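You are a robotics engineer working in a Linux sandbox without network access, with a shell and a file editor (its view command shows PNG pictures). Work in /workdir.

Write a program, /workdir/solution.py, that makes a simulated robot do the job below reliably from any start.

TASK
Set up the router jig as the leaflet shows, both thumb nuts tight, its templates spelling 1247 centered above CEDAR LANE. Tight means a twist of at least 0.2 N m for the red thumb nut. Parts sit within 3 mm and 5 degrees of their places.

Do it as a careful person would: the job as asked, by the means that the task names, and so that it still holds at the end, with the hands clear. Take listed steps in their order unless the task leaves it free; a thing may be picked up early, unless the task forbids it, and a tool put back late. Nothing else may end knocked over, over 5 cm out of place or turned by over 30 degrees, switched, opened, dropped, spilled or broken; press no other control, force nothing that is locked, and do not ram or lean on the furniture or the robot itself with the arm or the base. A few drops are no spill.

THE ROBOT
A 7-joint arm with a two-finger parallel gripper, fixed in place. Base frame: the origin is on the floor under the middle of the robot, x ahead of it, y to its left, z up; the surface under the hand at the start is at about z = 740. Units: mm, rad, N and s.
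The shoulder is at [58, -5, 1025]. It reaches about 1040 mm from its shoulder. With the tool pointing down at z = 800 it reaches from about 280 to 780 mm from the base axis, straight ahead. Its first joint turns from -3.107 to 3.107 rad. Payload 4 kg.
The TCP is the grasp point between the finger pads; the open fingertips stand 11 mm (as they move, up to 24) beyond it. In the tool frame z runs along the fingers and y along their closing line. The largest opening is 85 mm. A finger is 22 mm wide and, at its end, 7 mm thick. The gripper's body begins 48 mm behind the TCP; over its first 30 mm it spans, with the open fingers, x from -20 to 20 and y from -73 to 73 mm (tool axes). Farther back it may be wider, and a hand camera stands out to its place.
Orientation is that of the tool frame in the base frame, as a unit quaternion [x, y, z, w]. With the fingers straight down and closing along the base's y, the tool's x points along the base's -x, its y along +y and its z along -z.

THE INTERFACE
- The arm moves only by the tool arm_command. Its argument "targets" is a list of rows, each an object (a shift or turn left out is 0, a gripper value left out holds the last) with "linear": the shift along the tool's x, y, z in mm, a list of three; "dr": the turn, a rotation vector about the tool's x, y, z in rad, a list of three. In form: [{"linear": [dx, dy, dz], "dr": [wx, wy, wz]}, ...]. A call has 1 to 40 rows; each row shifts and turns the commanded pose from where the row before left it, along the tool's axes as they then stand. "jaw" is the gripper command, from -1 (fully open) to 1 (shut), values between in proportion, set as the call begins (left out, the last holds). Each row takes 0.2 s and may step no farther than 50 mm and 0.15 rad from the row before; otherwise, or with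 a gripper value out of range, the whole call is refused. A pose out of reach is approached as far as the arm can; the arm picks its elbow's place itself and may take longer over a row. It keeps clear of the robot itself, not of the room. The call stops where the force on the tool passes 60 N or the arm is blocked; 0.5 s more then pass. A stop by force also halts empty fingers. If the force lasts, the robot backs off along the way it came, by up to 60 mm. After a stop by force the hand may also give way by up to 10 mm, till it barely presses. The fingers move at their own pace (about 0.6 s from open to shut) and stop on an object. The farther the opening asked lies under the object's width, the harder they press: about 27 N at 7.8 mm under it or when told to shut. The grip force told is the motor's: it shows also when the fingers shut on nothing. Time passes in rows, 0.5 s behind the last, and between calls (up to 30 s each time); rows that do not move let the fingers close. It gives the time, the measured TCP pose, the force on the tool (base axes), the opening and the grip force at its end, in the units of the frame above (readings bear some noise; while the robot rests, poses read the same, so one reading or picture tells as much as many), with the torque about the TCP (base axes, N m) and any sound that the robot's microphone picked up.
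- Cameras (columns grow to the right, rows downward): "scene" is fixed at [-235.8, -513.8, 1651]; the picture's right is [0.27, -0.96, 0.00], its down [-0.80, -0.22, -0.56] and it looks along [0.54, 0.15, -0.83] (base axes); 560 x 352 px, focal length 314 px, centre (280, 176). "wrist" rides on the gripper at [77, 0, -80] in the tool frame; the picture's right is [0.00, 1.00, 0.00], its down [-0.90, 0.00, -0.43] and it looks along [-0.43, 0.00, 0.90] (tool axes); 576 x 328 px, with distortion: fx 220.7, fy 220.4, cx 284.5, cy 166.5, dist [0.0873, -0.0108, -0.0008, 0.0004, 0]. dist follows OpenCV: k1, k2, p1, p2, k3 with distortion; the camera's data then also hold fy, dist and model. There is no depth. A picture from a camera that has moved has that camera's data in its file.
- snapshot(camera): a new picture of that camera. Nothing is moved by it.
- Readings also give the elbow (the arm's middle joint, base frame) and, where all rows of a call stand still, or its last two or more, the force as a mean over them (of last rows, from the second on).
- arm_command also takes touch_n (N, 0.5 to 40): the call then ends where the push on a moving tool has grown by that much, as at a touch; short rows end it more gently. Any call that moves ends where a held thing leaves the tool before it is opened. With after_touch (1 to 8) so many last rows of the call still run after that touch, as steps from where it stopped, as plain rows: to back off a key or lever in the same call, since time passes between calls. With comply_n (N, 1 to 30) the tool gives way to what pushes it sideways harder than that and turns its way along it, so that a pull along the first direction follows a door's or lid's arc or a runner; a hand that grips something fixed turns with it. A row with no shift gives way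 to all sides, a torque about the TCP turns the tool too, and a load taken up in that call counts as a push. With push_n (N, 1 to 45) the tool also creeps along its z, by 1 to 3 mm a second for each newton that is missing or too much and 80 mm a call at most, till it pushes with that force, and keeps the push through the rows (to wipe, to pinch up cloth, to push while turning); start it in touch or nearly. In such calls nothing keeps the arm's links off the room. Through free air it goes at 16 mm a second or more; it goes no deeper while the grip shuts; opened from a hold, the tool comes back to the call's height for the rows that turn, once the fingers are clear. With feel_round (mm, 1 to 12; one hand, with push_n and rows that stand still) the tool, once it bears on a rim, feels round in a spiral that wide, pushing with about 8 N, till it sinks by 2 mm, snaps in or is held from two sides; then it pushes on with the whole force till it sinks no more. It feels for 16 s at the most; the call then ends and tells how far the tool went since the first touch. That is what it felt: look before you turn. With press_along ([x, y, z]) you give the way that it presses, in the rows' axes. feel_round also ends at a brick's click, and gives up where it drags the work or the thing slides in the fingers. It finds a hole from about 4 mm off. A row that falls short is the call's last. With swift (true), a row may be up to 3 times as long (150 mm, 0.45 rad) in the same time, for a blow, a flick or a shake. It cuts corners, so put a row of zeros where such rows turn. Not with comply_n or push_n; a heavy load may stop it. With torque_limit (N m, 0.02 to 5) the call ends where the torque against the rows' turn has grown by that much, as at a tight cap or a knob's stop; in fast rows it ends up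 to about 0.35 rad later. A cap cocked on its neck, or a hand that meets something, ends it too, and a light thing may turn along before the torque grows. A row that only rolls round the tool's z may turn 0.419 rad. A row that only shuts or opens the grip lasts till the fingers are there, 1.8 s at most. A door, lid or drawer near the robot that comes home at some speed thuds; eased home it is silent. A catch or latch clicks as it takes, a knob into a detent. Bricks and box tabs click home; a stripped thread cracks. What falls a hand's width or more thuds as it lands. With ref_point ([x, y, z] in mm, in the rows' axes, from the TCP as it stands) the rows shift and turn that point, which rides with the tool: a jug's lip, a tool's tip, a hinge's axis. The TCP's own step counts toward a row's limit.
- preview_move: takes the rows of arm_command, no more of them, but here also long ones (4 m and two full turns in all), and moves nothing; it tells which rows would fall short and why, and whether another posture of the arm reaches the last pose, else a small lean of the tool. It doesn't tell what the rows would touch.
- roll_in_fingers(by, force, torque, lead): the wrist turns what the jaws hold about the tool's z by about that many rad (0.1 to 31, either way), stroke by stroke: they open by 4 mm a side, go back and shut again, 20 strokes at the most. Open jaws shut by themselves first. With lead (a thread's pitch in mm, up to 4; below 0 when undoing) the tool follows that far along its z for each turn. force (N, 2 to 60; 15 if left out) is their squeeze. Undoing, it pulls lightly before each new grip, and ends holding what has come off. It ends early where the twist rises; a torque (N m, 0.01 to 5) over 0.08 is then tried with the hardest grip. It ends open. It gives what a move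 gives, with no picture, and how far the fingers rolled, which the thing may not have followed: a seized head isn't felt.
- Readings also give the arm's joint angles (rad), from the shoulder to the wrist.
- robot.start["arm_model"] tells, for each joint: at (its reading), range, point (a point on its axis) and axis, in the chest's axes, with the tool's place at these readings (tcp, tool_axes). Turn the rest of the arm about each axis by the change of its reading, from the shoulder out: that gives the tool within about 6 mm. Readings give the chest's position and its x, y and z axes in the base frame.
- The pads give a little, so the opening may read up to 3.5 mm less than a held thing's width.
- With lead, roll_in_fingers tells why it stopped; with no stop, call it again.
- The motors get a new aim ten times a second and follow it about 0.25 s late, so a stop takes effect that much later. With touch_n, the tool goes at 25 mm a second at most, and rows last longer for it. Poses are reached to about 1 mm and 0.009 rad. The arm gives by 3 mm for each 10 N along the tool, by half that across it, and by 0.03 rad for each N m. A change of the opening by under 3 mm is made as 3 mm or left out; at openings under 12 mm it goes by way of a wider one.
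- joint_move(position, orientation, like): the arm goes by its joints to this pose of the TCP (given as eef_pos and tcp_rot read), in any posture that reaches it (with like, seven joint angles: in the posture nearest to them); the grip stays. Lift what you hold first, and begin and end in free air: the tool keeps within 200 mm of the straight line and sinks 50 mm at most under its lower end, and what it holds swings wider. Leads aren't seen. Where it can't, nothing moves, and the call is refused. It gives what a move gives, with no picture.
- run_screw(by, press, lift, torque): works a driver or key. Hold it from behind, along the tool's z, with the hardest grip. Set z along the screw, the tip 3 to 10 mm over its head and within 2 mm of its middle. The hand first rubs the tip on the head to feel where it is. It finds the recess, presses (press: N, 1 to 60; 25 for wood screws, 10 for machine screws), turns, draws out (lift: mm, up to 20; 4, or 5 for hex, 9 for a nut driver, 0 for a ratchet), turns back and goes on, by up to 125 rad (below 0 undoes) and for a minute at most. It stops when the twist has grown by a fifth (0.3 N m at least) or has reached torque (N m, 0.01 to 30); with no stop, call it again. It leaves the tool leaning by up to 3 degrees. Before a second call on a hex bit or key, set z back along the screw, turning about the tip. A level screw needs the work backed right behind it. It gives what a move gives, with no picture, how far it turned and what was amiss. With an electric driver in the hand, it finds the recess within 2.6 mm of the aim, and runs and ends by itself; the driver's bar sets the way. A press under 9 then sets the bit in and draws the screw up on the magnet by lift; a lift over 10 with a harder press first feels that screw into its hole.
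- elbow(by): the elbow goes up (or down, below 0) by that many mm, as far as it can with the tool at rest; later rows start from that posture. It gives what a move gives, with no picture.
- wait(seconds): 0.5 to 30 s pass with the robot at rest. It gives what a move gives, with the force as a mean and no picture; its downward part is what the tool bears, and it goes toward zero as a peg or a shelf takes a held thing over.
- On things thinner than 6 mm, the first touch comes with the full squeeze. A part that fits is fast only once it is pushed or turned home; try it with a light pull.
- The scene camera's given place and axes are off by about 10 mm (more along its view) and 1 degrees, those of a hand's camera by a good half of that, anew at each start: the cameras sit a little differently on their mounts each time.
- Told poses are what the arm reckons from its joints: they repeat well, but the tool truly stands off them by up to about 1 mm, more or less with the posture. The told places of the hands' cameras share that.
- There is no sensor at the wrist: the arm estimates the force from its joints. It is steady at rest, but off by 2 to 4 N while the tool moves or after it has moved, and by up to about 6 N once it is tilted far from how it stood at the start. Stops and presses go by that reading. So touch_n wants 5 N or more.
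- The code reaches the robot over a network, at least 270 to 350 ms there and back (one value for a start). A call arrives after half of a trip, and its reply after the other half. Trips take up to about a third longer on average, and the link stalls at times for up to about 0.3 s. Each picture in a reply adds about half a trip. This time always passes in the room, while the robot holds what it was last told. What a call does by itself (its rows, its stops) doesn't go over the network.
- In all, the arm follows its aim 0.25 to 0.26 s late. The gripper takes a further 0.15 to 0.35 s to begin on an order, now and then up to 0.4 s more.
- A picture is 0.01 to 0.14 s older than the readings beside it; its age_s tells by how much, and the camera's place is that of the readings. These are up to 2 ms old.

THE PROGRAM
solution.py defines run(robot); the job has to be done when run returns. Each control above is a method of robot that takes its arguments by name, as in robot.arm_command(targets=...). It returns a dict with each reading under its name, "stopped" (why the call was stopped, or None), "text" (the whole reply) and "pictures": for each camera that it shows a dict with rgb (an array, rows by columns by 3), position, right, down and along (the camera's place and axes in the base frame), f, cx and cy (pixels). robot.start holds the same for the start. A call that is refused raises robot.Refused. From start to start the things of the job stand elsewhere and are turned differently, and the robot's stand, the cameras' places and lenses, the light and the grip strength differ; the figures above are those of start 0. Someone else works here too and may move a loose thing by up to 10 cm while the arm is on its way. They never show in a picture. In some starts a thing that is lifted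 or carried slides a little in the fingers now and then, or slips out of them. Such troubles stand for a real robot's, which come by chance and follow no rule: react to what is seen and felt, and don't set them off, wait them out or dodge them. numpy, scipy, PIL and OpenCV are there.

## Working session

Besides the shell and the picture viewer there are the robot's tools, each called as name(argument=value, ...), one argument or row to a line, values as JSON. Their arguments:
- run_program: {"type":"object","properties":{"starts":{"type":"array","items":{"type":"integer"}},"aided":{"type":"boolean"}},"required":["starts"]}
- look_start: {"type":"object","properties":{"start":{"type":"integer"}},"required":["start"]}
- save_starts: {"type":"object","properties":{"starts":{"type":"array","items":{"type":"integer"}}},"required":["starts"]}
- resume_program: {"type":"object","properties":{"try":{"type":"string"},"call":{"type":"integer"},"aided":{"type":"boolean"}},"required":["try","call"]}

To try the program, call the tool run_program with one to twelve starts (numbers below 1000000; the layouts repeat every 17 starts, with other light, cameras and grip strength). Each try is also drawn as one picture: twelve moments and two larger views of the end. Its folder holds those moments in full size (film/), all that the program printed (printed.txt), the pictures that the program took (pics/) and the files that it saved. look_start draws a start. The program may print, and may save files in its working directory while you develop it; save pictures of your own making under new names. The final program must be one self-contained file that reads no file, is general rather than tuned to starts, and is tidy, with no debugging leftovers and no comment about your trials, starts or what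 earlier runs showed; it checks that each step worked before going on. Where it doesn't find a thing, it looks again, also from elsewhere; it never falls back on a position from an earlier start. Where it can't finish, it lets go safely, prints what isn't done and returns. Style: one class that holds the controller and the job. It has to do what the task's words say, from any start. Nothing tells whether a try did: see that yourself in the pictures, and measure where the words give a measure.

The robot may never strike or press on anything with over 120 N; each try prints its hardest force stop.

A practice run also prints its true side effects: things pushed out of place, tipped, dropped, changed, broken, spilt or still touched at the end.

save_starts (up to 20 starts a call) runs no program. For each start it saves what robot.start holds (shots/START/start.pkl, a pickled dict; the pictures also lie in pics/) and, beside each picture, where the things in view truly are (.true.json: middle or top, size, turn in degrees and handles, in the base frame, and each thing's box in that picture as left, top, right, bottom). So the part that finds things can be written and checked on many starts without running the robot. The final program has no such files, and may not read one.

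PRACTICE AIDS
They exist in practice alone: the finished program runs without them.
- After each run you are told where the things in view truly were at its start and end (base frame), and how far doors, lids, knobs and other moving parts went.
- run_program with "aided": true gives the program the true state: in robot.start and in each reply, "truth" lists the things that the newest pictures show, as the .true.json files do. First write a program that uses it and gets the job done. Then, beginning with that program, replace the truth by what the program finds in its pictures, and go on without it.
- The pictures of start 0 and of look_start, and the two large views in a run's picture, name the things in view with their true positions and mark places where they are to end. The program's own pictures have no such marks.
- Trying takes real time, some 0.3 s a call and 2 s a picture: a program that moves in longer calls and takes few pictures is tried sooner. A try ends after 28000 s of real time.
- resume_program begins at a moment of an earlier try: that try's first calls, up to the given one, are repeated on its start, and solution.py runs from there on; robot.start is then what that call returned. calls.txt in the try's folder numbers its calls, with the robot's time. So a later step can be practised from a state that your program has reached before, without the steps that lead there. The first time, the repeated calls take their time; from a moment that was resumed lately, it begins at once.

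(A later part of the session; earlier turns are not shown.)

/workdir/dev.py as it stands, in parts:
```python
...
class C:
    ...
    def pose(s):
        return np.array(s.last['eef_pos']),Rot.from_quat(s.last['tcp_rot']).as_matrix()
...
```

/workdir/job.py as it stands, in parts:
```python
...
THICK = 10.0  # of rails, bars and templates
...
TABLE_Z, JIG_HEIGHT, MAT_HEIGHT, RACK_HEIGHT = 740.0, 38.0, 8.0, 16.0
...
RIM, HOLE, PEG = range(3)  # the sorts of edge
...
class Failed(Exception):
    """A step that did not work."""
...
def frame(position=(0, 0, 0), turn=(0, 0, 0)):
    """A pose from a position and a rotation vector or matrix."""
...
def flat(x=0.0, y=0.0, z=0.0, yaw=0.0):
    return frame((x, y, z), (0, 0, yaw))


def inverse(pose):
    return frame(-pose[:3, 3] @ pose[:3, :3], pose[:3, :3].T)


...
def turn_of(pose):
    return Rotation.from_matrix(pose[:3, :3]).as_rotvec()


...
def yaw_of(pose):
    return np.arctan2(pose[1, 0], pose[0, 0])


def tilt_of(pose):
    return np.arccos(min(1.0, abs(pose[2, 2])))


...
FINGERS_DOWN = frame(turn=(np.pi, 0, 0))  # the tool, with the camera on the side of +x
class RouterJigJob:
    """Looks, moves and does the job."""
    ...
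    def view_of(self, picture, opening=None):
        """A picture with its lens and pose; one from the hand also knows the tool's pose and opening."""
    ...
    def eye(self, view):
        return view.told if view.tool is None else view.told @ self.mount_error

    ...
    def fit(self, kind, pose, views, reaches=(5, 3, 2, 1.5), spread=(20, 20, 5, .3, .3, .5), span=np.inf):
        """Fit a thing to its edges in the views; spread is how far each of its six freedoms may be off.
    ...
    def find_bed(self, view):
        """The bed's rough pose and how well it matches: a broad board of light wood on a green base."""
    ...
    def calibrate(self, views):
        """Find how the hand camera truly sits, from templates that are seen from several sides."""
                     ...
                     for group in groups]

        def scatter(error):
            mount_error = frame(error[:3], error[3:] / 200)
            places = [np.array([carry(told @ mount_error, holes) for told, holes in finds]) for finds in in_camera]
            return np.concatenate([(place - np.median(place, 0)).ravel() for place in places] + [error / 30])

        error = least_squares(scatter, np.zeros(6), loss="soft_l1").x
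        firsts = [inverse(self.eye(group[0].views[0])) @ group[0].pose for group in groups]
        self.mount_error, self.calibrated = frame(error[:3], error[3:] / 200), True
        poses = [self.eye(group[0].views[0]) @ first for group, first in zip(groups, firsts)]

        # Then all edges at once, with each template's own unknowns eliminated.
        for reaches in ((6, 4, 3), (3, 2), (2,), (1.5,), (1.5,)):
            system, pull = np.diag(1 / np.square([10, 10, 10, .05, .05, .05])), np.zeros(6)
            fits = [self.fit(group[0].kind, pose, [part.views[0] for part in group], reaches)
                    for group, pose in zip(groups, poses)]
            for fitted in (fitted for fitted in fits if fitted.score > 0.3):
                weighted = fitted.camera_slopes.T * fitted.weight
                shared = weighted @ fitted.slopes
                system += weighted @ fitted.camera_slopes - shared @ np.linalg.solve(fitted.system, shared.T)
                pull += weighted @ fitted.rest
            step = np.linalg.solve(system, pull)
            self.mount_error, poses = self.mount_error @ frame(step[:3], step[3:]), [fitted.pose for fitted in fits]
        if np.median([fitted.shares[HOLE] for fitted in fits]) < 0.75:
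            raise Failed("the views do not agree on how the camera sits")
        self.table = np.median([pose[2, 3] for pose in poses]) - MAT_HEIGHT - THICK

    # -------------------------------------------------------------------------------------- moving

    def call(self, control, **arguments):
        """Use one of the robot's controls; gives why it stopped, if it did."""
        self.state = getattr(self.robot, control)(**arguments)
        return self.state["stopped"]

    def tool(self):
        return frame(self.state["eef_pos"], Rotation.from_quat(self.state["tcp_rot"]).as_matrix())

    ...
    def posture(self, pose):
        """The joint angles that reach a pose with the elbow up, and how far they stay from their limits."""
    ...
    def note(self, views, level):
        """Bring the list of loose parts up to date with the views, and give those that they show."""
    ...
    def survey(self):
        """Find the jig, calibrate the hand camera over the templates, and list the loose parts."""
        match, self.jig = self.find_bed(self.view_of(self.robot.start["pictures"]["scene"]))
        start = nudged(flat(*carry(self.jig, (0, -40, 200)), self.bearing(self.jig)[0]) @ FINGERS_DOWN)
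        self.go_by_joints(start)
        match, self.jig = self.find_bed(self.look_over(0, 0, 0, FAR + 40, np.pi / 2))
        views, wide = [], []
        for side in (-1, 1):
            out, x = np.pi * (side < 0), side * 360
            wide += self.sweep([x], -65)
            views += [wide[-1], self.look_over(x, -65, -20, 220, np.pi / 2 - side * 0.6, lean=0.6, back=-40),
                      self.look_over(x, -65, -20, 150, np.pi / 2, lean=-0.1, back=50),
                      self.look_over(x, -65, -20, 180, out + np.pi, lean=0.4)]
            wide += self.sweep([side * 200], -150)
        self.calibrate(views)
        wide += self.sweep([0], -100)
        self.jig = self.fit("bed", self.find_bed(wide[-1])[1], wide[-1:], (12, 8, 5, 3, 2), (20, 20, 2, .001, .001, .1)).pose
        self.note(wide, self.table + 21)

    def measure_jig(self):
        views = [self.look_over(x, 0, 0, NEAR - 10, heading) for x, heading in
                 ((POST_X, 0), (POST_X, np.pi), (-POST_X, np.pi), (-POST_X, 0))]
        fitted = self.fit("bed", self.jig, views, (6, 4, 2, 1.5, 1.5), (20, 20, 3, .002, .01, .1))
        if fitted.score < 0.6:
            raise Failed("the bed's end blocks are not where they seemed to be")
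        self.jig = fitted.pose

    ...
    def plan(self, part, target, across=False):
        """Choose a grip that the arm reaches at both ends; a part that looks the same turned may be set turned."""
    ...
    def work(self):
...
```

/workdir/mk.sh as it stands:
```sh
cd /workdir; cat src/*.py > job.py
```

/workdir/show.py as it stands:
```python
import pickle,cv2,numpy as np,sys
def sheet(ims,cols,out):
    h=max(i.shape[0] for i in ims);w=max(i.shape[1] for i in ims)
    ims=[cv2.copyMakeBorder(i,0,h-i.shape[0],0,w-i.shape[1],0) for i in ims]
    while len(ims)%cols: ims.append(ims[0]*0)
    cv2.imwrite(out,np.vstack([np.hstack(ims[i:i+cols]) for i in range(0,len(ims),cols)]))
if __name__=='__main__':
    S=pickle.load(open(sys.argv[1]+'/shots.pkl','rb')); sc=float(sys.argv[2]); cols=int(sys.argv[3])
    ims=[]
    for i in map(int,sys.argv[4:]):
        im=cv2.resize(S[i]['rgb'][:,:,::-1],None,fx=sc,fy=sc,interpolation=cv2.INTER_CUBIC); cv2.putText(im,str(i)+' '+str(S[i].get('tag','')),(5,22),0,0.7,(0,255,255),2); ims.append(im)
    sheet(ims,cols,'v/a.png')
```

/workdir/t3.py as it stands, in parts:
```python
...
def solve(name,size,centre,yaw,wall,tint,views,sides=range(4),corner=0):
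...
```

```bash
cd /workdir; python - <<'E'
s=open('src/c_vision.py').read()
a=s.index("        firsts = [inverse(self.eye(group[0]")
s=s[:a]+'''        firsts = [inverse(self.eye(group[0].views[0])) @ group[0].pose for group in groups]
        self.mount_error, self.calibrated = frame(error[:3], error[3:] / 200), True
        marks = [Record(kind=group[0].kind, pose=self.eye(group[0].views[0]) @ first,
                        views=[part.views[0] for part in group]) for group, first in zip(groups, firsts)]
        self.refine_mount(marks, (6, 4, 3), (3, 2), (2, 1.5))
        self.table = np.median([mark.pose[2, 3] for mark in marks]) - MAT_HEIGHT - THICK
        return marks

    def refine_mount(self, marks, *rounds):
        """Fit the camera's mount and the marks' poses to all their edges at once."""
        for reaches in rounds:
            system, pull = np.diag(1 / np.square([10, 10, 10, .05, .05, .05])), np.zeros(6)
            fits = [self.fit(mark.kind, mark.pose, mark.views, reaches) for mark in marks]
            for mark, fitted in zip(marks, fits):
                mark.pose = fitted.pose
                if fitted.score > 0.3:
                    weighted = fitted.camera_slopes.T * fitted.weight
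                    shared = weighted @ fitted.slopes
                    system += weighted @ fitted.camera_slopes - shared @ np.linalg.solve(fitted.system, shared.T)
                    pull += weighted @ fitted.rest
            step = np.linalg.solve(system, pull)
            self.mount_error = self.mount_error @ frame(step[:3], step[3:])
        if np.median([fitted.shares[HOLE] for fitted in fits]) < 0.75:
            raise Failed("the views do not agree on how the camera sits")

'''
open('src/c_vision.py','w').write(s)
s=open('src/d_move.py').read()
s=s.replace("        self.calibrate(views)\n","        self.marks = self.calibrate(views)\n")
s=s.replace('''        fitted = self.fit("bed", self.jig, views, (6, 4, 2, 1.5, 1.5), (20, 20, 3, .002, .01, .1))
''','''        bed = Record(kind="bed", pose=self.jig, views=views)
        self.refine_mount(self.marks + [bed], (5, 3, 2), (2, 1.5), (1.5,))
        fitted = self.fit("bed", self.jig, views, (6, 4, 2, 1.5, 1.5), (20, 20, 3, .001, .01, .1))
''')
open('src/d_move.py','w').write(s)
E
cat > harness.py <<'E'
"""dev only: logging / recording / checkpoints round the job"""
import pickle,time,os,traceback,copy,gzip
import numpy as np
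import job
from job import *
np.set_printoptions(precision=2,suppress=True,linewidth=200)
def ps(p): return '(%.2f %.2f %.2f y%.2f t%.2f)'%(*p[:3,3],np.degrees(yaw_of(p)),np.degrees(tilt_of(p)))
class Rec:
    def __init__(s,robot,log,record=True):
        s.robot=robot; s.start=robot.start; s.Refused=robot.Refused; s.n=0; s.log=log; s.f=open('rec.pkl','wb') if record else None
        if s.f: pickle.dump(('start',{},robot.start),s.f)
    def __getattr__(s,name):
        def f(**k):
            r=getattr(s.robot,name)(**k); s.n+=1
            if s.f: pickle.dump((name,k,r),s.f); s.f.flush()
            o={a:b for a,b in k.items() if a not in('targets','like','orientation','position')}
            if name=='snapshot': s.log('  #%d snap'%s.n)
            else:
                s.log('  #%d %.0fs %s%s %s -> %s F%s T%s w%.1f q3 %.2f q7 %.2f %s'%(s.n,r['time_s'],name,'[%d]'%len(k['targets']) if 'targets' in k else '',{a:(round(b,2) if isinstance(b,float) else b) for a,b in o.items()} or '',r['eef_pos'],r['contact_force'],r['torque'],r['width'],r['joint angles'][2],r['joint angles'][6],
                  {a:b for a,b in r.items() if a not in KNOWN and b is not None} or ''))
                if name not in('arm_command','joint_move') or r['stopped']: s.log('     TEXT',' | '.join(l for l in r['text'].split('\n') if l.split(':')[0] not in KNOWN))
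            return r
        return f
KNOWN={'text','time_s','eef_pos','tcp_rot','contact_force','torque','width','finger_force','joint angles','elbow','chest position','chest axes','pictures','truth'}
class Replay:
    class Refused(Exception): pass
    class End(BaseException): pass
    def __init__(s,run):
        s.f=open(run+'/rec.pkl','rb'); s.start=pickle.load(s.f)[2]
    def __getattr__(s,name):
        def f(**k):
            try: n,kk,r=pickle.load(s.f)
            except EOFError: raise Replay.End('eof')
            if n!=name: raise Replay.End('diverged %s %s'%(n,name))
            return r
        return f
def records(run):
    f=open(run+'/rec.pkl','rb'); out=[]
    while True:
        try: out.append(pickle.load(f))
        except EOFError: return out
def short(x):
    if isinstance(x,np.ndarray) and x.shape==(4,4): return ps(x)
    if isinstance(x,Record):
        d=vars(x)
        if 'image' in d: return 'view'
        return '<'+' '.join('%s'%short(d[k]) if k in('kind','sign','pose') else '%s=%s'%(k,short(d[k])) for k in ('kind','sign','pose','score','shares','swell','hold','opening','room','cost','target') if d.get(k) is not None)+'>'
    if isinstance(x,(list,tuple)): return '['+', '.join(short(y) for y in x)+']'
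    if isinstance(x,(float,np.floating)): return '%.2f'%x
    return str(x)
class Dev(RouterJigJob):
    depth=0; quiet=0
    def __init__(s,robot,record=True,out='log.txt'):
        s.out=open(out,'w'); s.t0=time.time(); super().__init__(Rec(robot,s.log,record))
    def log(s,*a): print(' '*s.depth+' '.join(map(str,a)),file=s.out,flush=True)
    def checkpoint(s,tag):
        d={k:v for k,v in vars(s).items() if k not in('robot','out','t0','state','marks','depth')}
        strip=lambda L:[Record(**{k:v for k,v in vars(p).items() if k!='views'}) for p in L]
        d['loose']=strip(s.loose); d['placed']=strip(s.placed)
        pickle.dump(d,open('ck_%d.pkl'%s.robot.n,'wb')); s.log('CHECKPOINT',s.robot.n,tag,'real %.0fs'%(time.time()-s.t0),'cpu %.0fs'%time.process_time())
    @classmethod
    def resume(cls,robot,run,n):
        s=cls.__new__(cls); s.out=open('log.txt','w'); s.t0=time.time(); vars(s).update(pickle.load(open('/workdir/runs/%s/ck_%d.pkl'%(run,n),'rb')))
        s.robot=Rec(robot,s.log); s.robot.n=n; s.state=robot.start; return s
def trace(name,args=True,quiet=False,ck=False,extra=None):
    if not hasattr(RouterJigJob,name): return
    def f(s,*a,**k):
        if ck and s.held is None: s.checkpoint(name+' '+short(a[:2]))
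        show=not s.quiet
        if show and name!='fit': s.log('>',name,short(a) if args else '')
        s.depth+=1; s.quiet+=quiet
        try: r=getattr(RouterJigJob,name)(s,*a,**k)
        except Failed as e:
            s.log('FAILED in',name,':',e); raise
        finally: s.depth-=1; s.quiet-=quiet
        if show and (r is not None or extra): s.log('<',name,a[0] if name=='fit' else '',short(r) if r is not None else '',extra(s) if extra else '')
        return r
    setattr(Dev,name,f)
mnt=lambda s:'mount %s %s table %.2f'%(s.mount_error[:3,3],np.degrees(turn_of(s.mount_error)),s.table)
for n in ('survey','measure_jig','set_on','screw_on','measure_rails','install','check_all'): trace(n,ck=True)
for n in ('locate','plan','pick','release','line_up','lower','fit','find_bed','set_aside','insert','seated','put_down','recover','tighten','verify','search','wiggle','turn_over'): trace(n)
trace('check_grip',extra=lambda s:'grip %s %s'%(s.held.grip[:3,3],np.degrees(turn_of(FINGERS_DOWN@s.held.grip))))
trace('settle',extra=lambda s:ps(s.tool()))
trace('note',args=False,quiet=True); trace('calibrate',args=False,quiet=True,extra=mnt); trace('refine_mount',args=False,quiet=True,extra=mnt)
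E
sh mk.sh; cat > solution.py <<'E'
import sys; sys.path.insert(0,'/workdir')
from harness import *
def run(robot):
    j=Dev(robot)
    try: j.work()
    except Exception: traceback.print_exc(file=j.out); traceback.print_exc()
    j.checkpoint('end')
E
cat > t8.py <<'E'
from harness import *
st=pickle.load(open('shots/1/start.pkl','rb')); j=RouterJigJob(Record(start=st)); j.jig=flat(483,78,778,-np.pi/2)
t=time.time(); print(j.posture(flat(483,78,880,1.)@FINGERS_DOWN),time.time()-t)
for k,p in (('narrow rail',flat(258,82,766,-np.pi/2)),('wide rail',flat(309,82,766,-np.pi/2)),('letter',flat(299,-243,758,2)),('thumb nut',flat(451,-350,763))):
    t=time.time(); print(short(j.plan(Record(kind=k,sign=None,pose=p),j.jig@flat(0,-60,10))),time.time()-t)
E
python t8.py
```

```text
(array([ 0.18,  0.48,  0.  ,  1.81, -0.  ,  0.85,  0.82]), np.float64(0.717025928633442)) 0.001299142837524414
<hold=(-8.23 0.00 17.90 y0.00 t20.05) opening=22 room=20.29 cost=3.48 target=(423.00 78.00 788.00 y-90.00 t0.00)> 0.027904510498046875
<hold=(-0.00 -0.00 13.62 y180.00 t0.00) opening=51 room=21.62 cost=0.38 target=(423.00 78.00 788.00 y-90.00 t0.00)> 0.010806560516357422
<hold=(-0.00 -0.00 11.68 y180.00 t0.00) opening=62 room=13.93 cost=0.10 target=(423.00 78.00 788.00 y-90.00 t0.00)> 0.04367804527282715
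<hold=(0.00 0.00 15.25 y-30.00 t0.00) opening=33.00 room=17.75 cost=0.06 target=(423.00 78.00 788.00 y30.00 t0.00)> 0.038669586181640625
```

run_program(
  starts=[1],
)

```text
start 1: the program ran to its end; ended at 192 s after 73 calls; force stops 0; side effects: none; picture: runs/010_start1/film.png
truly, at the start (base frame, mm): router jig bed middle [483.0, 78.0, 775.0], turned -90.0 degrees; narrow pin rail middle [258.0, 82.0, 764.0], turned -90.0 degrees; wide pin rail middle [309.0, 83.0, 764.0], turned -90.0 degrees; narrow pin rail middle [360.0, 83.0, 764.0], turned -90.0 degrees; clamp bar middle [554.0, 541.0, 752.0], turned -177.0 degrees; clamp bar middle [546.0, -288.0, 753.0], turned 178.0 degrees; number one template middle [390.0, 433.0, 753.0], turned -90.0 degrees; number two template middle [406.0, -222.0, 753.0], turned 97.0 degrees; number four template middle [308.0, 373.0, 753.0], turned -90.0 degrees; number seven template middle [504.0, -293.0, 753.0], turned -4.0 degrees; letter c template middle [299.0, -243.0, 753.0], turned -158.0 degrees; letter e template middle [289.0, 537.0, 751.0], turned -66.0 degrees; letter d template middle [475.0, -225.0, 753.0], turned -92.0 degrees; letter a template middle [473.0, 373.0, 753.0], turned -90.0 degrees; letter r template middle [381.0, -347.0, 753.0], turned -57.0 degrees; letter l template middle [308.0, 433.0, 753.0], turned -90.0 degrees
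truly, at the end (base frame, mm): router jig bed middle [483.0, 78.0, 775.0], turned -90.0 degrees; narrow pin rail middle [258.0, 82.0, 764.0], turned -90.0 degrees; wide pin rail middle [309.0, 83.0, 764.0], turned -90.0 degrees; narrow pin rail middle [360.0, 83.0, 764.0], turned -90.0 degrees; clamp bar middle [554.0, 541.0, 752.0], turned -177.0 degrees; number one template middle [390.0, 433.0, 753.0], turned -90.0 degrees; number two template middle [406.0, -222.0, 753.0], turned 97.0 degrees; number four template middle [308.0, 373.0, 753.0], turned -90.0 degrees; letter e template middle [289.0, 537.0, 751.0], turned -66.0 degrees; letter d template middle [475.0, -225.0, 753.0], turned -92.0 degrees; letter a template middle [473.0, 373.0, 753.0], turned -90.0 degrees; letter l template middle [308.0, 433.0, 753.0], turned -90.0 degrees; letter n template middle [390.0, 493.0, 753.0], turned -90.0 degrees; red thumb nut middle [500.0, 525.0, 755.0], turned 54.0 degrees; letter m template middle [390.0, 373.0, 753.0], turned -90.0 degrees; number five template middle [473.0, 433.0, 753.0], turned -90.0 degrees
Traceback (most recent call last):
  File "solution.py", line 5, in run
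    try: j.work()
         ~~~~~~^^
  File "/workdir/job.py", line 934, in work
    self.measure_jig()
    ~~~~~~~~~~~~~~~~^^
  File "/workdir/harness.py", line 72, in f
    try: r=getattr(RouterJigJob,name)(s,*a,**k)
           ~~~~~~~~~~~~~~~~~~~~~~~~~~^^^^^^^^^^
  File "/workdir/job.py", line 787, in measure_jig
    raise Failed("the bed's end blocks are not where they seemed to be")
job.Failed: the bed's end blocks are not where they seemed to be
```

```bash
cd /workdir; cut -c1-420 runs/010_start1/log.txt; wc -l job.py; ls src
```

```text
CHECKPOINT 0 survey [] real 0s cpu 0s
> survey []
 > find_bed [view]
 < find_bed  [1.12, (520.00 70.00 778.00 y-90.00 t0.00)] 
   #1 8s joint_move  -> [479.7, 70.2, 978.2] F[0.4, -0.9, 1.4] T[0.03, -0.16, -0.01] w85.3 q3 -0.01 q7 -0.02 
   #2 10s arm_command[3] {'jaw': -1.0} -> [461.0, 70.2, 983.9] F[-0.9, 0.2, 0.8] T[0.06, -0.02, -0.26] w85.3 q3 0.01 q7 -0.23 {"joints allow a turn about the tool's z of": [2.967, -4.363]}
   #3 snap
 > find_bed [view]
 < find_bed  [1.05, (480.00 60.00 778.00 y-90.00 t0.00)] 
   #4 15s arm_command[16] {'jaw': -1.0} -> [415.4, 361.2, 924.1] F[-0.5, 0.7, 1.5] T[-0.38, -0.34, -0.32] w85.3 q3 -0.45 q7 0.72 {"joints allow a turn about the tool's z of": [4.712, -3.142]}
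   #5 16s arm_command[2]  -> [414.8, 360.9, 954.3] F[-0.5, -0.1, 0.5] T[-0.15, -0.08, -0.16] w85.3 q3 -0.46 q7 0.73 {"joints allow a turn about the tool's z of": [4.712, -3.142]}
   #6 19s joint_move  -> [414.7, 360.5, 954.0] F[0.2, -0.5, 0.9] T[-0.13, -0.04, -0.16] w85.3 q3 -0.03 q7 0.95 
   #7 20s arm_command[2]  -> [415.1, 361.0, 923.5] F[-1.4, 0.0, 0.6] T[-0.01, -0.21, -0.11] w85.3 q3 -0.04 q7 0.96 {"joints allow a turn about the tool's z of": [4.712, -3.142]}
   #8 snap
   #9 29s arm_command[38] {'jaw': -1.0} -> [366.1, 387.8, 868.3] F[-0.2, 1.2, 1.9] T[-0.3, 0.15, -0.3] w85.3 q3 0.38 q7 0.46 {"joints allow a turn about the tool's z of": [4.014, -4.887]}
   #10 snap
   #11 34s arm_command[19] {'jaw': -1.0} -> [379.5, 420.9, 835.5] F[-0.8, 0.1, 0.7] T[-0.16, -0.19, -0.03] w85.3 q3 0.99 q7 -0.26 {"joints allow a turn about the tool's z of": [2.967, -4.712]}
   #12 36s arm_command[2]  -> [379.4, 420.5, 867.5] F[-1.3, 0.2, 0.3] T[-0.14, -0.29, -0.17] w85.3 q3 1.03 q7 -0.28 {"joints allow a turn about the tool's z of": [2.967, -4.712]}
   #13 39s joint_move  -> [380.4, 420.0, 867.2] F[-0.3, 0.1, 1.5] T[-0.25, -0.07, -0.18] w85.3 q3 0.01 q7 -0.83 
   #14 40s arm_command[2]  -> [380.9, 420.0, 834.9] F[0.9, 0.2, 1.4] T[-0.13, 0.12, 0.04] w85.3 q3 0.00 q7 -0.82 {"joints allow a turn about the tool's z of": [2.793, -4.712]}
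   #15 snap
   #16 42s arm_command[1]  -> [381.0, 420.0, 837.9] F[-0.3, 1.2, 0.4] T[-0.28, -0.02, -0.08] w85.3 q3 0.00 q7 -0.82 {"joints allow a turn about the tool's z of": [2.793, -4.712]}
   #17 47s arm_command[20] {'jaw': -1.0} -> [414.8, 459.3, 834.1] F[1.0, -0.4, 0.1] T[0.0, 0.08, -0.05] w85.3 q3 0.55 q7 -2.41 {"joints allow a turn about the tool's z of": [0.698, -5.934]}
   #18 48s arm_command[2]  -> [414.8, 459.1, 870.4] F[0.1, -0.2, -0.3] T[0.08, -0.05, -0.01] w85.3 q3 0.55 q7 -2.40 {"joints allow a turn about the tool's z of": [0.698, -5.76]}
   #19 51s joint_move  -> [414.9, 459.2, 869.9] F[0.3, -0.4, 0.5] T[0.01, -0.03, -0.14] w85.3 q3 -0.01 q7 -2.60 
   #20 52s arm_command[2]  -> [415.1, 458.9, 833.3] F[0.4, -1.3, -0.1] T[0.25, -0.13, 0.22] w85.3 q3 -0.01 q7 -2.62 {"joints allow a turn about the tool's z of": [0.524, -5.934]}
   #21 snap
   #22 54s arm_command[1]  -> [415.0, 458.9, 839.7] F[-0.8, -0.6, 0.3] T[0.1, -0.19, -0.06] w85.3 q3 -0.01 q7 -2.61 {"joints allow a turn about the tool's z of": [0.524, -5.934]}
   #23 61s arm_command[30] {'jaw': -1.0} -> [330.2, 200.7, 923.8] F[-0.8, 0.0, 0.6] T[-0.18, -0.02, -0.17] w85.3 q3 -1.29 q7 0.54 {"joints allow a turn about the tool's z of": [4.363, -3.491]}
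   #24 62s arm_command[2]  -> [330.1, 200.5, 953.9] F[-0.5, 1.0, -0.1] T[-0.24, -0.11, -0.3] w85.3 q3 -1.40 q7 0.57 {"joints allow a turn about the tool's z of": [4.189, -3.491]}
   #25 67s joint_move  -> [329.6, 201.0, 954.1] F[-1.4, 0.4, 0.2] T[-0.11, -0.27, -0.25] w85.3 q3 -0.03 q7 1.23 
   #26 68s arm_command[2]  -> [330.0, 200.9, 923.8] F[0.1, 0.8, 0.5] T[-0.33, 0.07, -0.07] w85.3 q3 -0.04 q7 1.27 {"joints allow a turn about the tool's z of": [4.538, -1.92]}
   #27 snap
   #28 76s arm_command[32] {'jaw': -1.0} -> [415.4, -240.9, 924.0] F[0.4, -0.1, 1.5] T[-0.06, 0.18, -0.06] w85.3 q3 0.83 q7 -0.79 {"joints allow a turn about the tool's z of": [3.142, -5.236]}
   #29 77s arm_command[2]  -> [414.8, -240.9, 954.0] F[0.5, -0.3, 0.1] T[-0.01, 0.07, -0.18] w85.3 q3 0.86 q7 -0.82 {"joints allow a turn about the tool's z of": [3.142, -4.363]}
   #30 80s joint_move  -> [415.0, -240.8, 954.1] F[0.4, -0.4, 0.2] T[-0.12, 0.02, -0.07] w85.3 q3 0.03 q7 -1.22 
   #31 82s arm_command[2]  -> [415.2, -240.3, 923.4] F[-0.9, -0.1, 0.5] T[-0.04, -0.07, 0.06] w85.3 q3 0.04 q7 -1.24 {"joints allow a turn about the tool's z of": [3.142, -5.236]}
   #32 snap
   #33 89s arm_command[31] {'jaw': -1.0} -> [382.2, -347.2, 868.3] F[-0.2, 0.9, 1.6] T[-0.32, 0.16, -0.25] w85.3 q3 -1.16 q7 1.60 {"joints allow a turn about the tool's z of": [5.585, -1.92]}
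   #34 91s arm_command[2]  -> [382.0, -347.8, 897.8] F[-1.3, 1.0, 0.1] T[-0.11, 0.0, -0.4] w85.3 q3 -1.20 q7 1.58 {"joints allow a turn about the tool's z of": [5.585, -1.92]}
   #35 95s joint_move  -> [383.3, -347.5, 898.1] F[-1.9, 1.0, 2.5] T[-0.35, 0.02, -0.55] w85.3 q3 -0.02 q7 2.33 
   #36 96s arm_command[2]  -> [381.9, -347.7, 868.1] F[-1.2, 1.5, 2.3] T[-0.56, 0.05, -0.38] w85.3 q3 -0.03 q7 2.37 {"joints allow a turn about the tool's z of": [5.934, -1.92]}
   #37 snap
   #38 102s arm_command[22] {'jaw': -1.0} -> [380.9, -300.0, 835.1] F[-1.4, 0.5, 1.9] T[-0.08, -0.31, 0.0] w85.3 q3 0.52 q7 1.01 {"joints allow a turn about the tool's z of": [4.887, -3.316]}
   #39 103s arm_command[2]  -> [381.7, -300.2, 867.8] F[1.0, -0.8, 0.0] T[0.03, 0.0, -0.14] w85.3 q3 0.56 q7 1.00 {"joints allow a turn about the tool's z of": [4.887, -3.316]}
   #40 106s joint_move  -> [380.5, -300.3, 867.5] F[0.5, 0.5, 0.4] T[-0.18, 0.09, -0.24] w85.3 q3 0.01 q7 0.66 
   #41 107s arm_command[2]  -> [380.4, -300.0, 835.3] F[-0.1, -0.4, 1.2] T[-0.21, -0.11, 0.11] w85.3 q3 0.01 q7 0.65 {"joints allow a turn about the tool's z of": [4.712, -3.316]}
   #42 snap
   #43 108s arm_command[1]  -> [380.6, -300.1, 837.8] F[-0.8, -0.8, 0.6] T[-0.15, -0.2, -0.03] w85.3 q3 0.01 q7 0.65 {"joints allow a turn about the tool's z of": [4.712, -3.316]}
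   #44 114s arm_command[22] {'jaw': -1.0} -> [414.7, -339.2, 833.9] F[-1.0, 0.2, 1.7] T[-0.14, -0.08, -0.24] w85.3 q3 -0.60 q7 2.25 {"joints allow a turn about the tool's z of": [6.109, -1.396]}
   #45 115s arm_command[2]  -> [414.9, -339.0, 870.1] F[-1.0, 0.1, 1.5] T[-0.1, -0.19, -0.34] w85.3 q3 -0.62 q7 2.24 {"joints allow a turn about the tool's z of": [6.109, -1.396]}
   #46 118s joint_move  -> [414.9, -339.1, 869.6] F[-1.1, -0.2, 1.0] T[-0.17, -0.11, -0.42] w85.3 q3 -0.02 q7 2.56 
   #47 119s arm_command[2]  -> [415.1, -339.0, 833.8] F[-0.8, -0.1, 1.6] T[-0.17, -0.01, -0.22] w85.3 q3 -0.02 q7 2.58 {"joints allow a turn about the tool's z of": [6.283, -1.396]}
   #48 snap
   #49 121s arm_command[1]  -> [415.4, -339.2, 839.8] F[-1.3, 1.1, 0.8] T[-0.21, -0.07, -0.54] w85.3 q3 -0.02 q7 2.57 {"joints allow a turn about the tool's z of": [6.283, -1.396]}
   #50 128s arm_command[32] {'jaw': -1.0} -> [330.0, -81.3, 923.6] F[0.7, 0.0, 0.8] T[0.0, -0.02, -0.21] w85.3 q3 1.52 q7 -1.08 {"joints allow a turn about the tool's z of": [3.316, -4.538]}
   #51 129s arm_command[2]  -> [329.8, -81.6, 953.1] F[-0.9, -1.0, 0.8] T[0.12, -0.16, -0.06] w85.3 q3 1.69 q7 -1.13 {"joints allow a turn about the tool's z of": [3.316, -4.538]}
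   #52 134s joint_move  -> [330.4, -81.0, 953.6] F[0.1, -0.3, 0.9] T[-0.13, -0.07, -0.14] w85.3 q3 0.09 q7 -1.63 
   #53 136s arm_command[2]  -> [329.9, -81.4, 923.2] F[-0.1, -0.8, 0.9] T[0.1, -0.02, -0.01] w85.3 q3 0.10 q7 -1.66 {"joints allow a turn about the tool's z of": [1.396, -4.887]}
   #54 snap
 > calibrate 
 < calibrate  [<digit (389.59 433.42 759.03 y-89.76 t0.75)>, <digit (472.23 433.86 759.96 y-89.60 t1.18)>, <letter (472.74 374.22 759.38 y-89.72 t0.60)>, <letter (307.42 432.96 758.40 y-89.68 t0.29)>, <letter (389.28 493.26 759.06 y-89.74 t0.81)>, <letter (389.93 373.55 759.01 y-89.58 t0.72)>, <digit (405.81 -222.41 759.20 y97.23 t0.56)>, <digit (503.36 -292.59 759.00 y-3.18 t0.37)>, <letter (474.45 -225.00 759.82 y-
   #55 142s arm_command[6] {'jaw': -1.0} -> [371.0, 114.4, 915.3] F[-0.2, -0.4, 0.4] T[-0.01, -0.19, -0.07] w85.3 q3 -0.18 q7 -2.28 {"joints allow a turn about the tool's z of": [0.873, -6.283]}
   #56 snap
 > find_bed [view]
 < find_bed  [0.66, (485.00 60.00 778.00 y-87.00 t0.00)] 
 < fit bed <(485.00 60.00 778.00 y-87.00 t0.00) score=0.00 shares=[0. 0. 0.] swell=[0. 0. 0.]> 
 > note 
 < note  [<narrow rail (360.06 83.46 766.69 y-89.59 t3.66) score=2.52>, <narrow rail (258.22 82.14 766.99 y-89.81 t4.38) score=2.46>, <wide rail (309.15 82.77 766.59 y-89.66 t0.40) score=2.37>, <clamp bar (546.78 -286.99 755.83 y88.12 t2.81) score=1.91>, <thumb nut (451.72 -349.72 763.69 y-0.07 t3.86) score=1.00>, <letter L (308.30 432.65 760.67 y-89.75 t0.71) score=0.99>, <letter A (389.70 -281.90 757.52 y-91.87 t0.
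CHECKPOINT 56 measure_jig [] real 94s cpu 14s
> measure_jig []
   #57 154s arm_command[10] {'jaw': -1.0} -> [483.7, -91.6, 824.9] F[-0.2, -0.4, 1.0] T[-0.09, -0.08, 0.04] w85.3 q3 -0.05 q7 -1.75 {"joints allow a turn about the tool's z of": [2.618, -5.585]}
   #58 snap
   #59 155s arm_command[1]  -> [483.5, -91.3, 837.7] F[0.3, -0.8, 0.3] T[0.04, -0.07, -0.2] w85.3 q3 -0.05 q7 -1.74 {"joints allow a turn about the tool's z of": [2.618, -5.585]}
   #60 163s arm_command[35] {'jaw': -1.0} -> [507.8, -197.8, 825.3] F[-0.9, -1.2, 1.5] T[0.02, -0.27, -0.15] w85.3 q3 -1.16 q7 1.46 {"joints allow a turn about the tool's z of": [5.934, -1.745]}
   #61 164s arm_command[3]  -> [507.3, -198.1, 868.0] F[0.3, 0.1, 0.5] T[-0.13, 0.04, -0.24] w85.3 q3 -1.20 q7 1.48 {"joints allow a turn about the tool's z of": [5.934, -1.745]}
   #62 169s joint_move  -> [507.7, -198.3, 868.5] F[-1.0, 0.2, 0.1] T[-0.12, -0.12, -0.19] w85.3 q3 0.01 q7 2.25 
   #63 170s arm_command[3]  -> [507.6, -198.2, 825.3] F[0.0, -0.4, 0.5] T[-0.17, 0.08, -0.02] w85.3 q3 -0.01 q7 2.27 {"joints allow a turn about the tool's z of": [6.109, -1.745]}
   #64 snap
   #65 172s arm_command[1]  -> [507.3, -198.1, 837.8] F[-0.4, -0.3, 0.6] T[-0.2, -0.05, -0.17] w85.3 q3 -0.01 q7 2.26 {"joints allow a turn about the tool's z of": [6.109, -1.745]}
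   #66 176s arm_command[15] {'jaw': -1.0} -> [486.3, 211.9, 825.7] F[-0.2, 0.3, 1.8] T[-0.21, -0.16, -0.06] w85.3 q3 -0.06 q7 1.47 {"joints allow a turn about the tool's z of": [5.236, -2.793]}
   #67 snap
   #68 178s arm_command[1]  -> [486.1, 211.5, 839.0] F[0.3, 0.3, 0.7] T[-0.12, 0.16, -0.23] w85.3 q3 -0.06 q7 1.46 {"joints allow a turn about the tool's z of": [5.236, -2.793]}
   #69 185s arm_command[33] {'jaw': -1.0} -> [462.2, 318.4, 825.6] F[0.8, 0.5, 0.8] T[-0.03, -0.07, 0.06] w85.3 q3 1.08 q7 -1.69 {"joints allow a turn about the tool's z of": [1.571, -5.934]}
   #70 186s arm_command[3]  -> [462.1, 317.6, 868.0] F[-0.1, -1.2, -0.2] T[0.23, 0.11, -0.08] w85.3 q3 1.13 q7 -1.70 {"joints allow a turn about the tool's z of": [1.571, -5.934]}
   #71 190s joint_move  -> [462.4, 318.0, 868.3] F[0.3, -1.2, 0.1] T[0.07, -0.06, -0.01] w85.3 q3 0.02 q7 -2.34 
   #72 192s arm_command[3]  -> [462.2, 317.8, 825.6] F[1.0, -0.4, 0.9] T[0.01, 0.09, -0.05] w85.3 q3 0.03 q7 -2.35 {"joints allow a turn about the tool's z of": [1.571, -6.109]}
   #73 snap
 > refine_mount 
 < refine_mount   mount [-9.24  6.97 -6.58] [ 0.45 -0.52  0.63] table 741.03
 < fit bed <(481.70 58.45 778.65 y-86.97 t0.40) score=0.09 shares=[0.09 0.   0.2 ] swell=[-0.08  0.    0.11]> 
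 FAILED in measure_jig : the bed's end blocks are not where they seemed to be
Traceback (most recent call last):
  File "solution.py", line 5, in run
    try: j.work()
         ~~~~~~^^
  File "/workdir/job.py", line 934, in work
    self.measure_jig()
    ~~~~~~~~~~~~~~~~^^
  File "/workdir/harness.py", line 72, in f
    try: r=getattr(RouterJigJob,name)(s,*a,**k)
           ~~~~~~~~~~~~~~~~~~~~~~~~~~^^^^^^^^^^
  File "/workdir/job.py", line 787, in measure_jig
    raise Failed("the bed's end blocks are not where they seemed to be")
job.Failed: the bed's end blocks are not where they seemed to be
CHECKPOINT 73 end real 121s cpu 14s
943 job.py
a_head.py
b_init.py
c_vision.py
d_move.py
e_job.py
z_run.py
```

```bash
cd /workdir; cat > t8.py <<'E'
from harness import *
import sys
R=records('runs/010_start1'); j=RouterJigJob(Record(start=R[0][2]))
V=[j.view_of(r['pictures']['wrist'],85.3) for n,k,r in R if n=='snapshot']
print(R[3][2].keys())
cal=[V[i] for i in (1,2,3,4,6,7,8,9)]
marks=j.calibrate(cal); print(mnt(j),[len(m.views) for m in marks])
m,b=j.find_bed(V[0]); f=j.fit('bed',b,V[:1],(12,8,5,3,2),(20,20,2,.001,.001,.1)); print(ps(b),short(f))
bed=Record(kind='bed',pose=f.pose,views=V[12:16])
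for i in range(3): j.refine_mount(marks+[bed],(5,3,2)); print(mnt(j),ps(bed.pose))
for v in V[12:16]: print(short(j.fit('bed',bed.pose,[v],(2,2),(5,5,.1,.001,.001,.1))))
P=j.note([V[i] for i in (1,5,6,10,11)],762)
rails=[Record(kind=p.kind,pose=p.pose,views=[V[i] for i in (1,5,6,10,11,12,13,14,15)]) for p in P if p.kind in RAILS]
for i in range(3): j.refine_mount(marks+[bed]+rails,(5,3,2)); print(mnt(j),ps(bed.pose),short(rails))
bed.views=V[12:16]+[V[0],V[5],V[10],V[11]]
for i in range(3): j.refine_mount(marks+[bed]+rails,(5,3,2)); print(mnt(j),ps(bed.pose),short(rails))
from show import sheet
sheet([np.uint8(v.image[:,:,::-1]) for v in V],4,'v/a.png')
E
python t8.py
```

```text
dict_keys(['stopped', 'text', 'taken', 'pictures'])
mount [-9.23  6.9  -6.55] [ 0.43 -0.52  0.64] table 741.03 [4, 3, 3, 3, 3, 4, 4, 3, 3, 4, 4]
(485.00 80.00 778.00 y-90.00 t0.00) <(483.43 78.15 778.85 y-89.67 t0.06) score=0.99 shares=[0.99 0.   0.54] swell=[-0.    0.   -0.19]>
mount [-9.22  6.88 -6.59] [ 0.42 -0.53  0.64] table 741.03 (482.93 78.30 778.48 y-89.97 t0.07)
mount [-9.2   6.87 -6.61] [ 0.42 -0.53  0.64] table 741.03 (482.92 78.31 778.53 y-89.97 t0.07)
mount [-9.2   6.86 -6.61] [ 0.42 -0.53  0.64] table 741.03 (482.89 78.31 778.57 y-89.97 t0.07)
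<(482.05 78.95 778.58 y-89.73 t0.08) score=1.00 shares=[1.   0.   0.38] swell=[ 0.37  0.   -0.52]>
<(482.11 77.86 778.59 y-89.75 t0.09) score=1.00 shares=[1.   0.   0.45] swell=[ 0.2   0.   -0.44]>
<(483.82 78.11 778.58 y-89.72 t0.05) score=1.00 shares=[1.   0.   0.52] swell=[ 0.42  0.   -0.53]>
<(483.87 78.84 778.58 y-89.70 t0.06) score=1.00 shares=[1.   0.   0.29] swell=[ 0.21  0.   -0.37]>
mount [-9.16  6.75 -6.67] [ 0.39 -0.56  0.7 ] table 741.03 (482.93 78.32 778.57 y-89.97 t0.07) [<narrow rail (360.27 82.94 766.56 y-89.70 t0.41)>, <narrow rail (258.15 82.11 766.01 y-89.70 t3.41)>, <wide rail (309.20 82.38 766.76 y-89.67 t0.24)>, <narrow rail (360.24 49.40 757.07 y90.65 t2.65)>]
mount [-9.13  6.66 -6.7 ] [ 0.37 -0.57  0.74] table 741.03 (482.94 78.30 778.58 y-89.97 t0.07) [<narrow rail (360.30 83.01 766.61 y-89.69 t0.41)>, <narrow rail (258.20 82.19 766.01 y-89.67 t3.28)>, <wide rail (309.26 82.50 766.81 y-89.66 t0.64)>, <narrow rail (360.30 49.01 757.25 y90.61 t2.60)>]
mount [-9.11  6.59 -6.71] [ 0.35 -0.58  0.77] table 741.03 (482.97 78.31 778.58 y-89.97 t0.08) [<narrow rail (360.34 83.07 766.64 y-89.68 t0.39)>, <narrow rail (258.28 82.27 766.18 y-89.66 t3.02)>, <wide rail (309.28 82.59 766.81 y-89.65 t1.02)>, <narrow rail (360.34 48.82 757.52 y90.57 t2.72)>]
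mount [-9.07  6.5  -6.7 ] [ 0.33 -0.6   0.79] table 741.03 (483.03 78.48 778.94 y-89.96 t0.08) [<narrow rail (360.37 83.12 766.64 y-89.68 t0.35)>, <narrow rail (258.30 82.30 766.21 y-89.66 t2.74)>, <wide rail (309.30 82.66 766.79 y-89.66 t1.20)>, <narrow rail (360.37 48.38 759.08 y90.50 t1.93)>]
mount [-9.05  6.43 -6.68] [ 0.32 -0.61  0.81] table 741.03 (483.05 78.46 778.87 y-89.97 t0.08) [<narrow rail (360.39 83.16 766.60 y-89.67 t0.41)>, <narrow rail (258.33 82.35 766.26 y-89.65 t2.38)>, <wide rail (309.32 82.71 766.77 y-89.65 t1.29)>, <narrow rail (360.48 46.79 762.86 y90.41 t0.91)>]
mount [-9.04  6.39 -6.69] [ 0.3  -0.61  0.83] table 741.03 (483.08 78.44 778.79 y-89.96 t0.10) [<narrow rail (360.40 83.18 766.58 y-89.67 t0.43)>, <narrow rail (258.36 82.39 766.30 y-89.65 t2.33)>, <wide rail (309.33 82.76 766.74 y-89.65 t1.26)>, <narrow rail (360.59 46.71 764.98 y90.35 t1.08)>]
```

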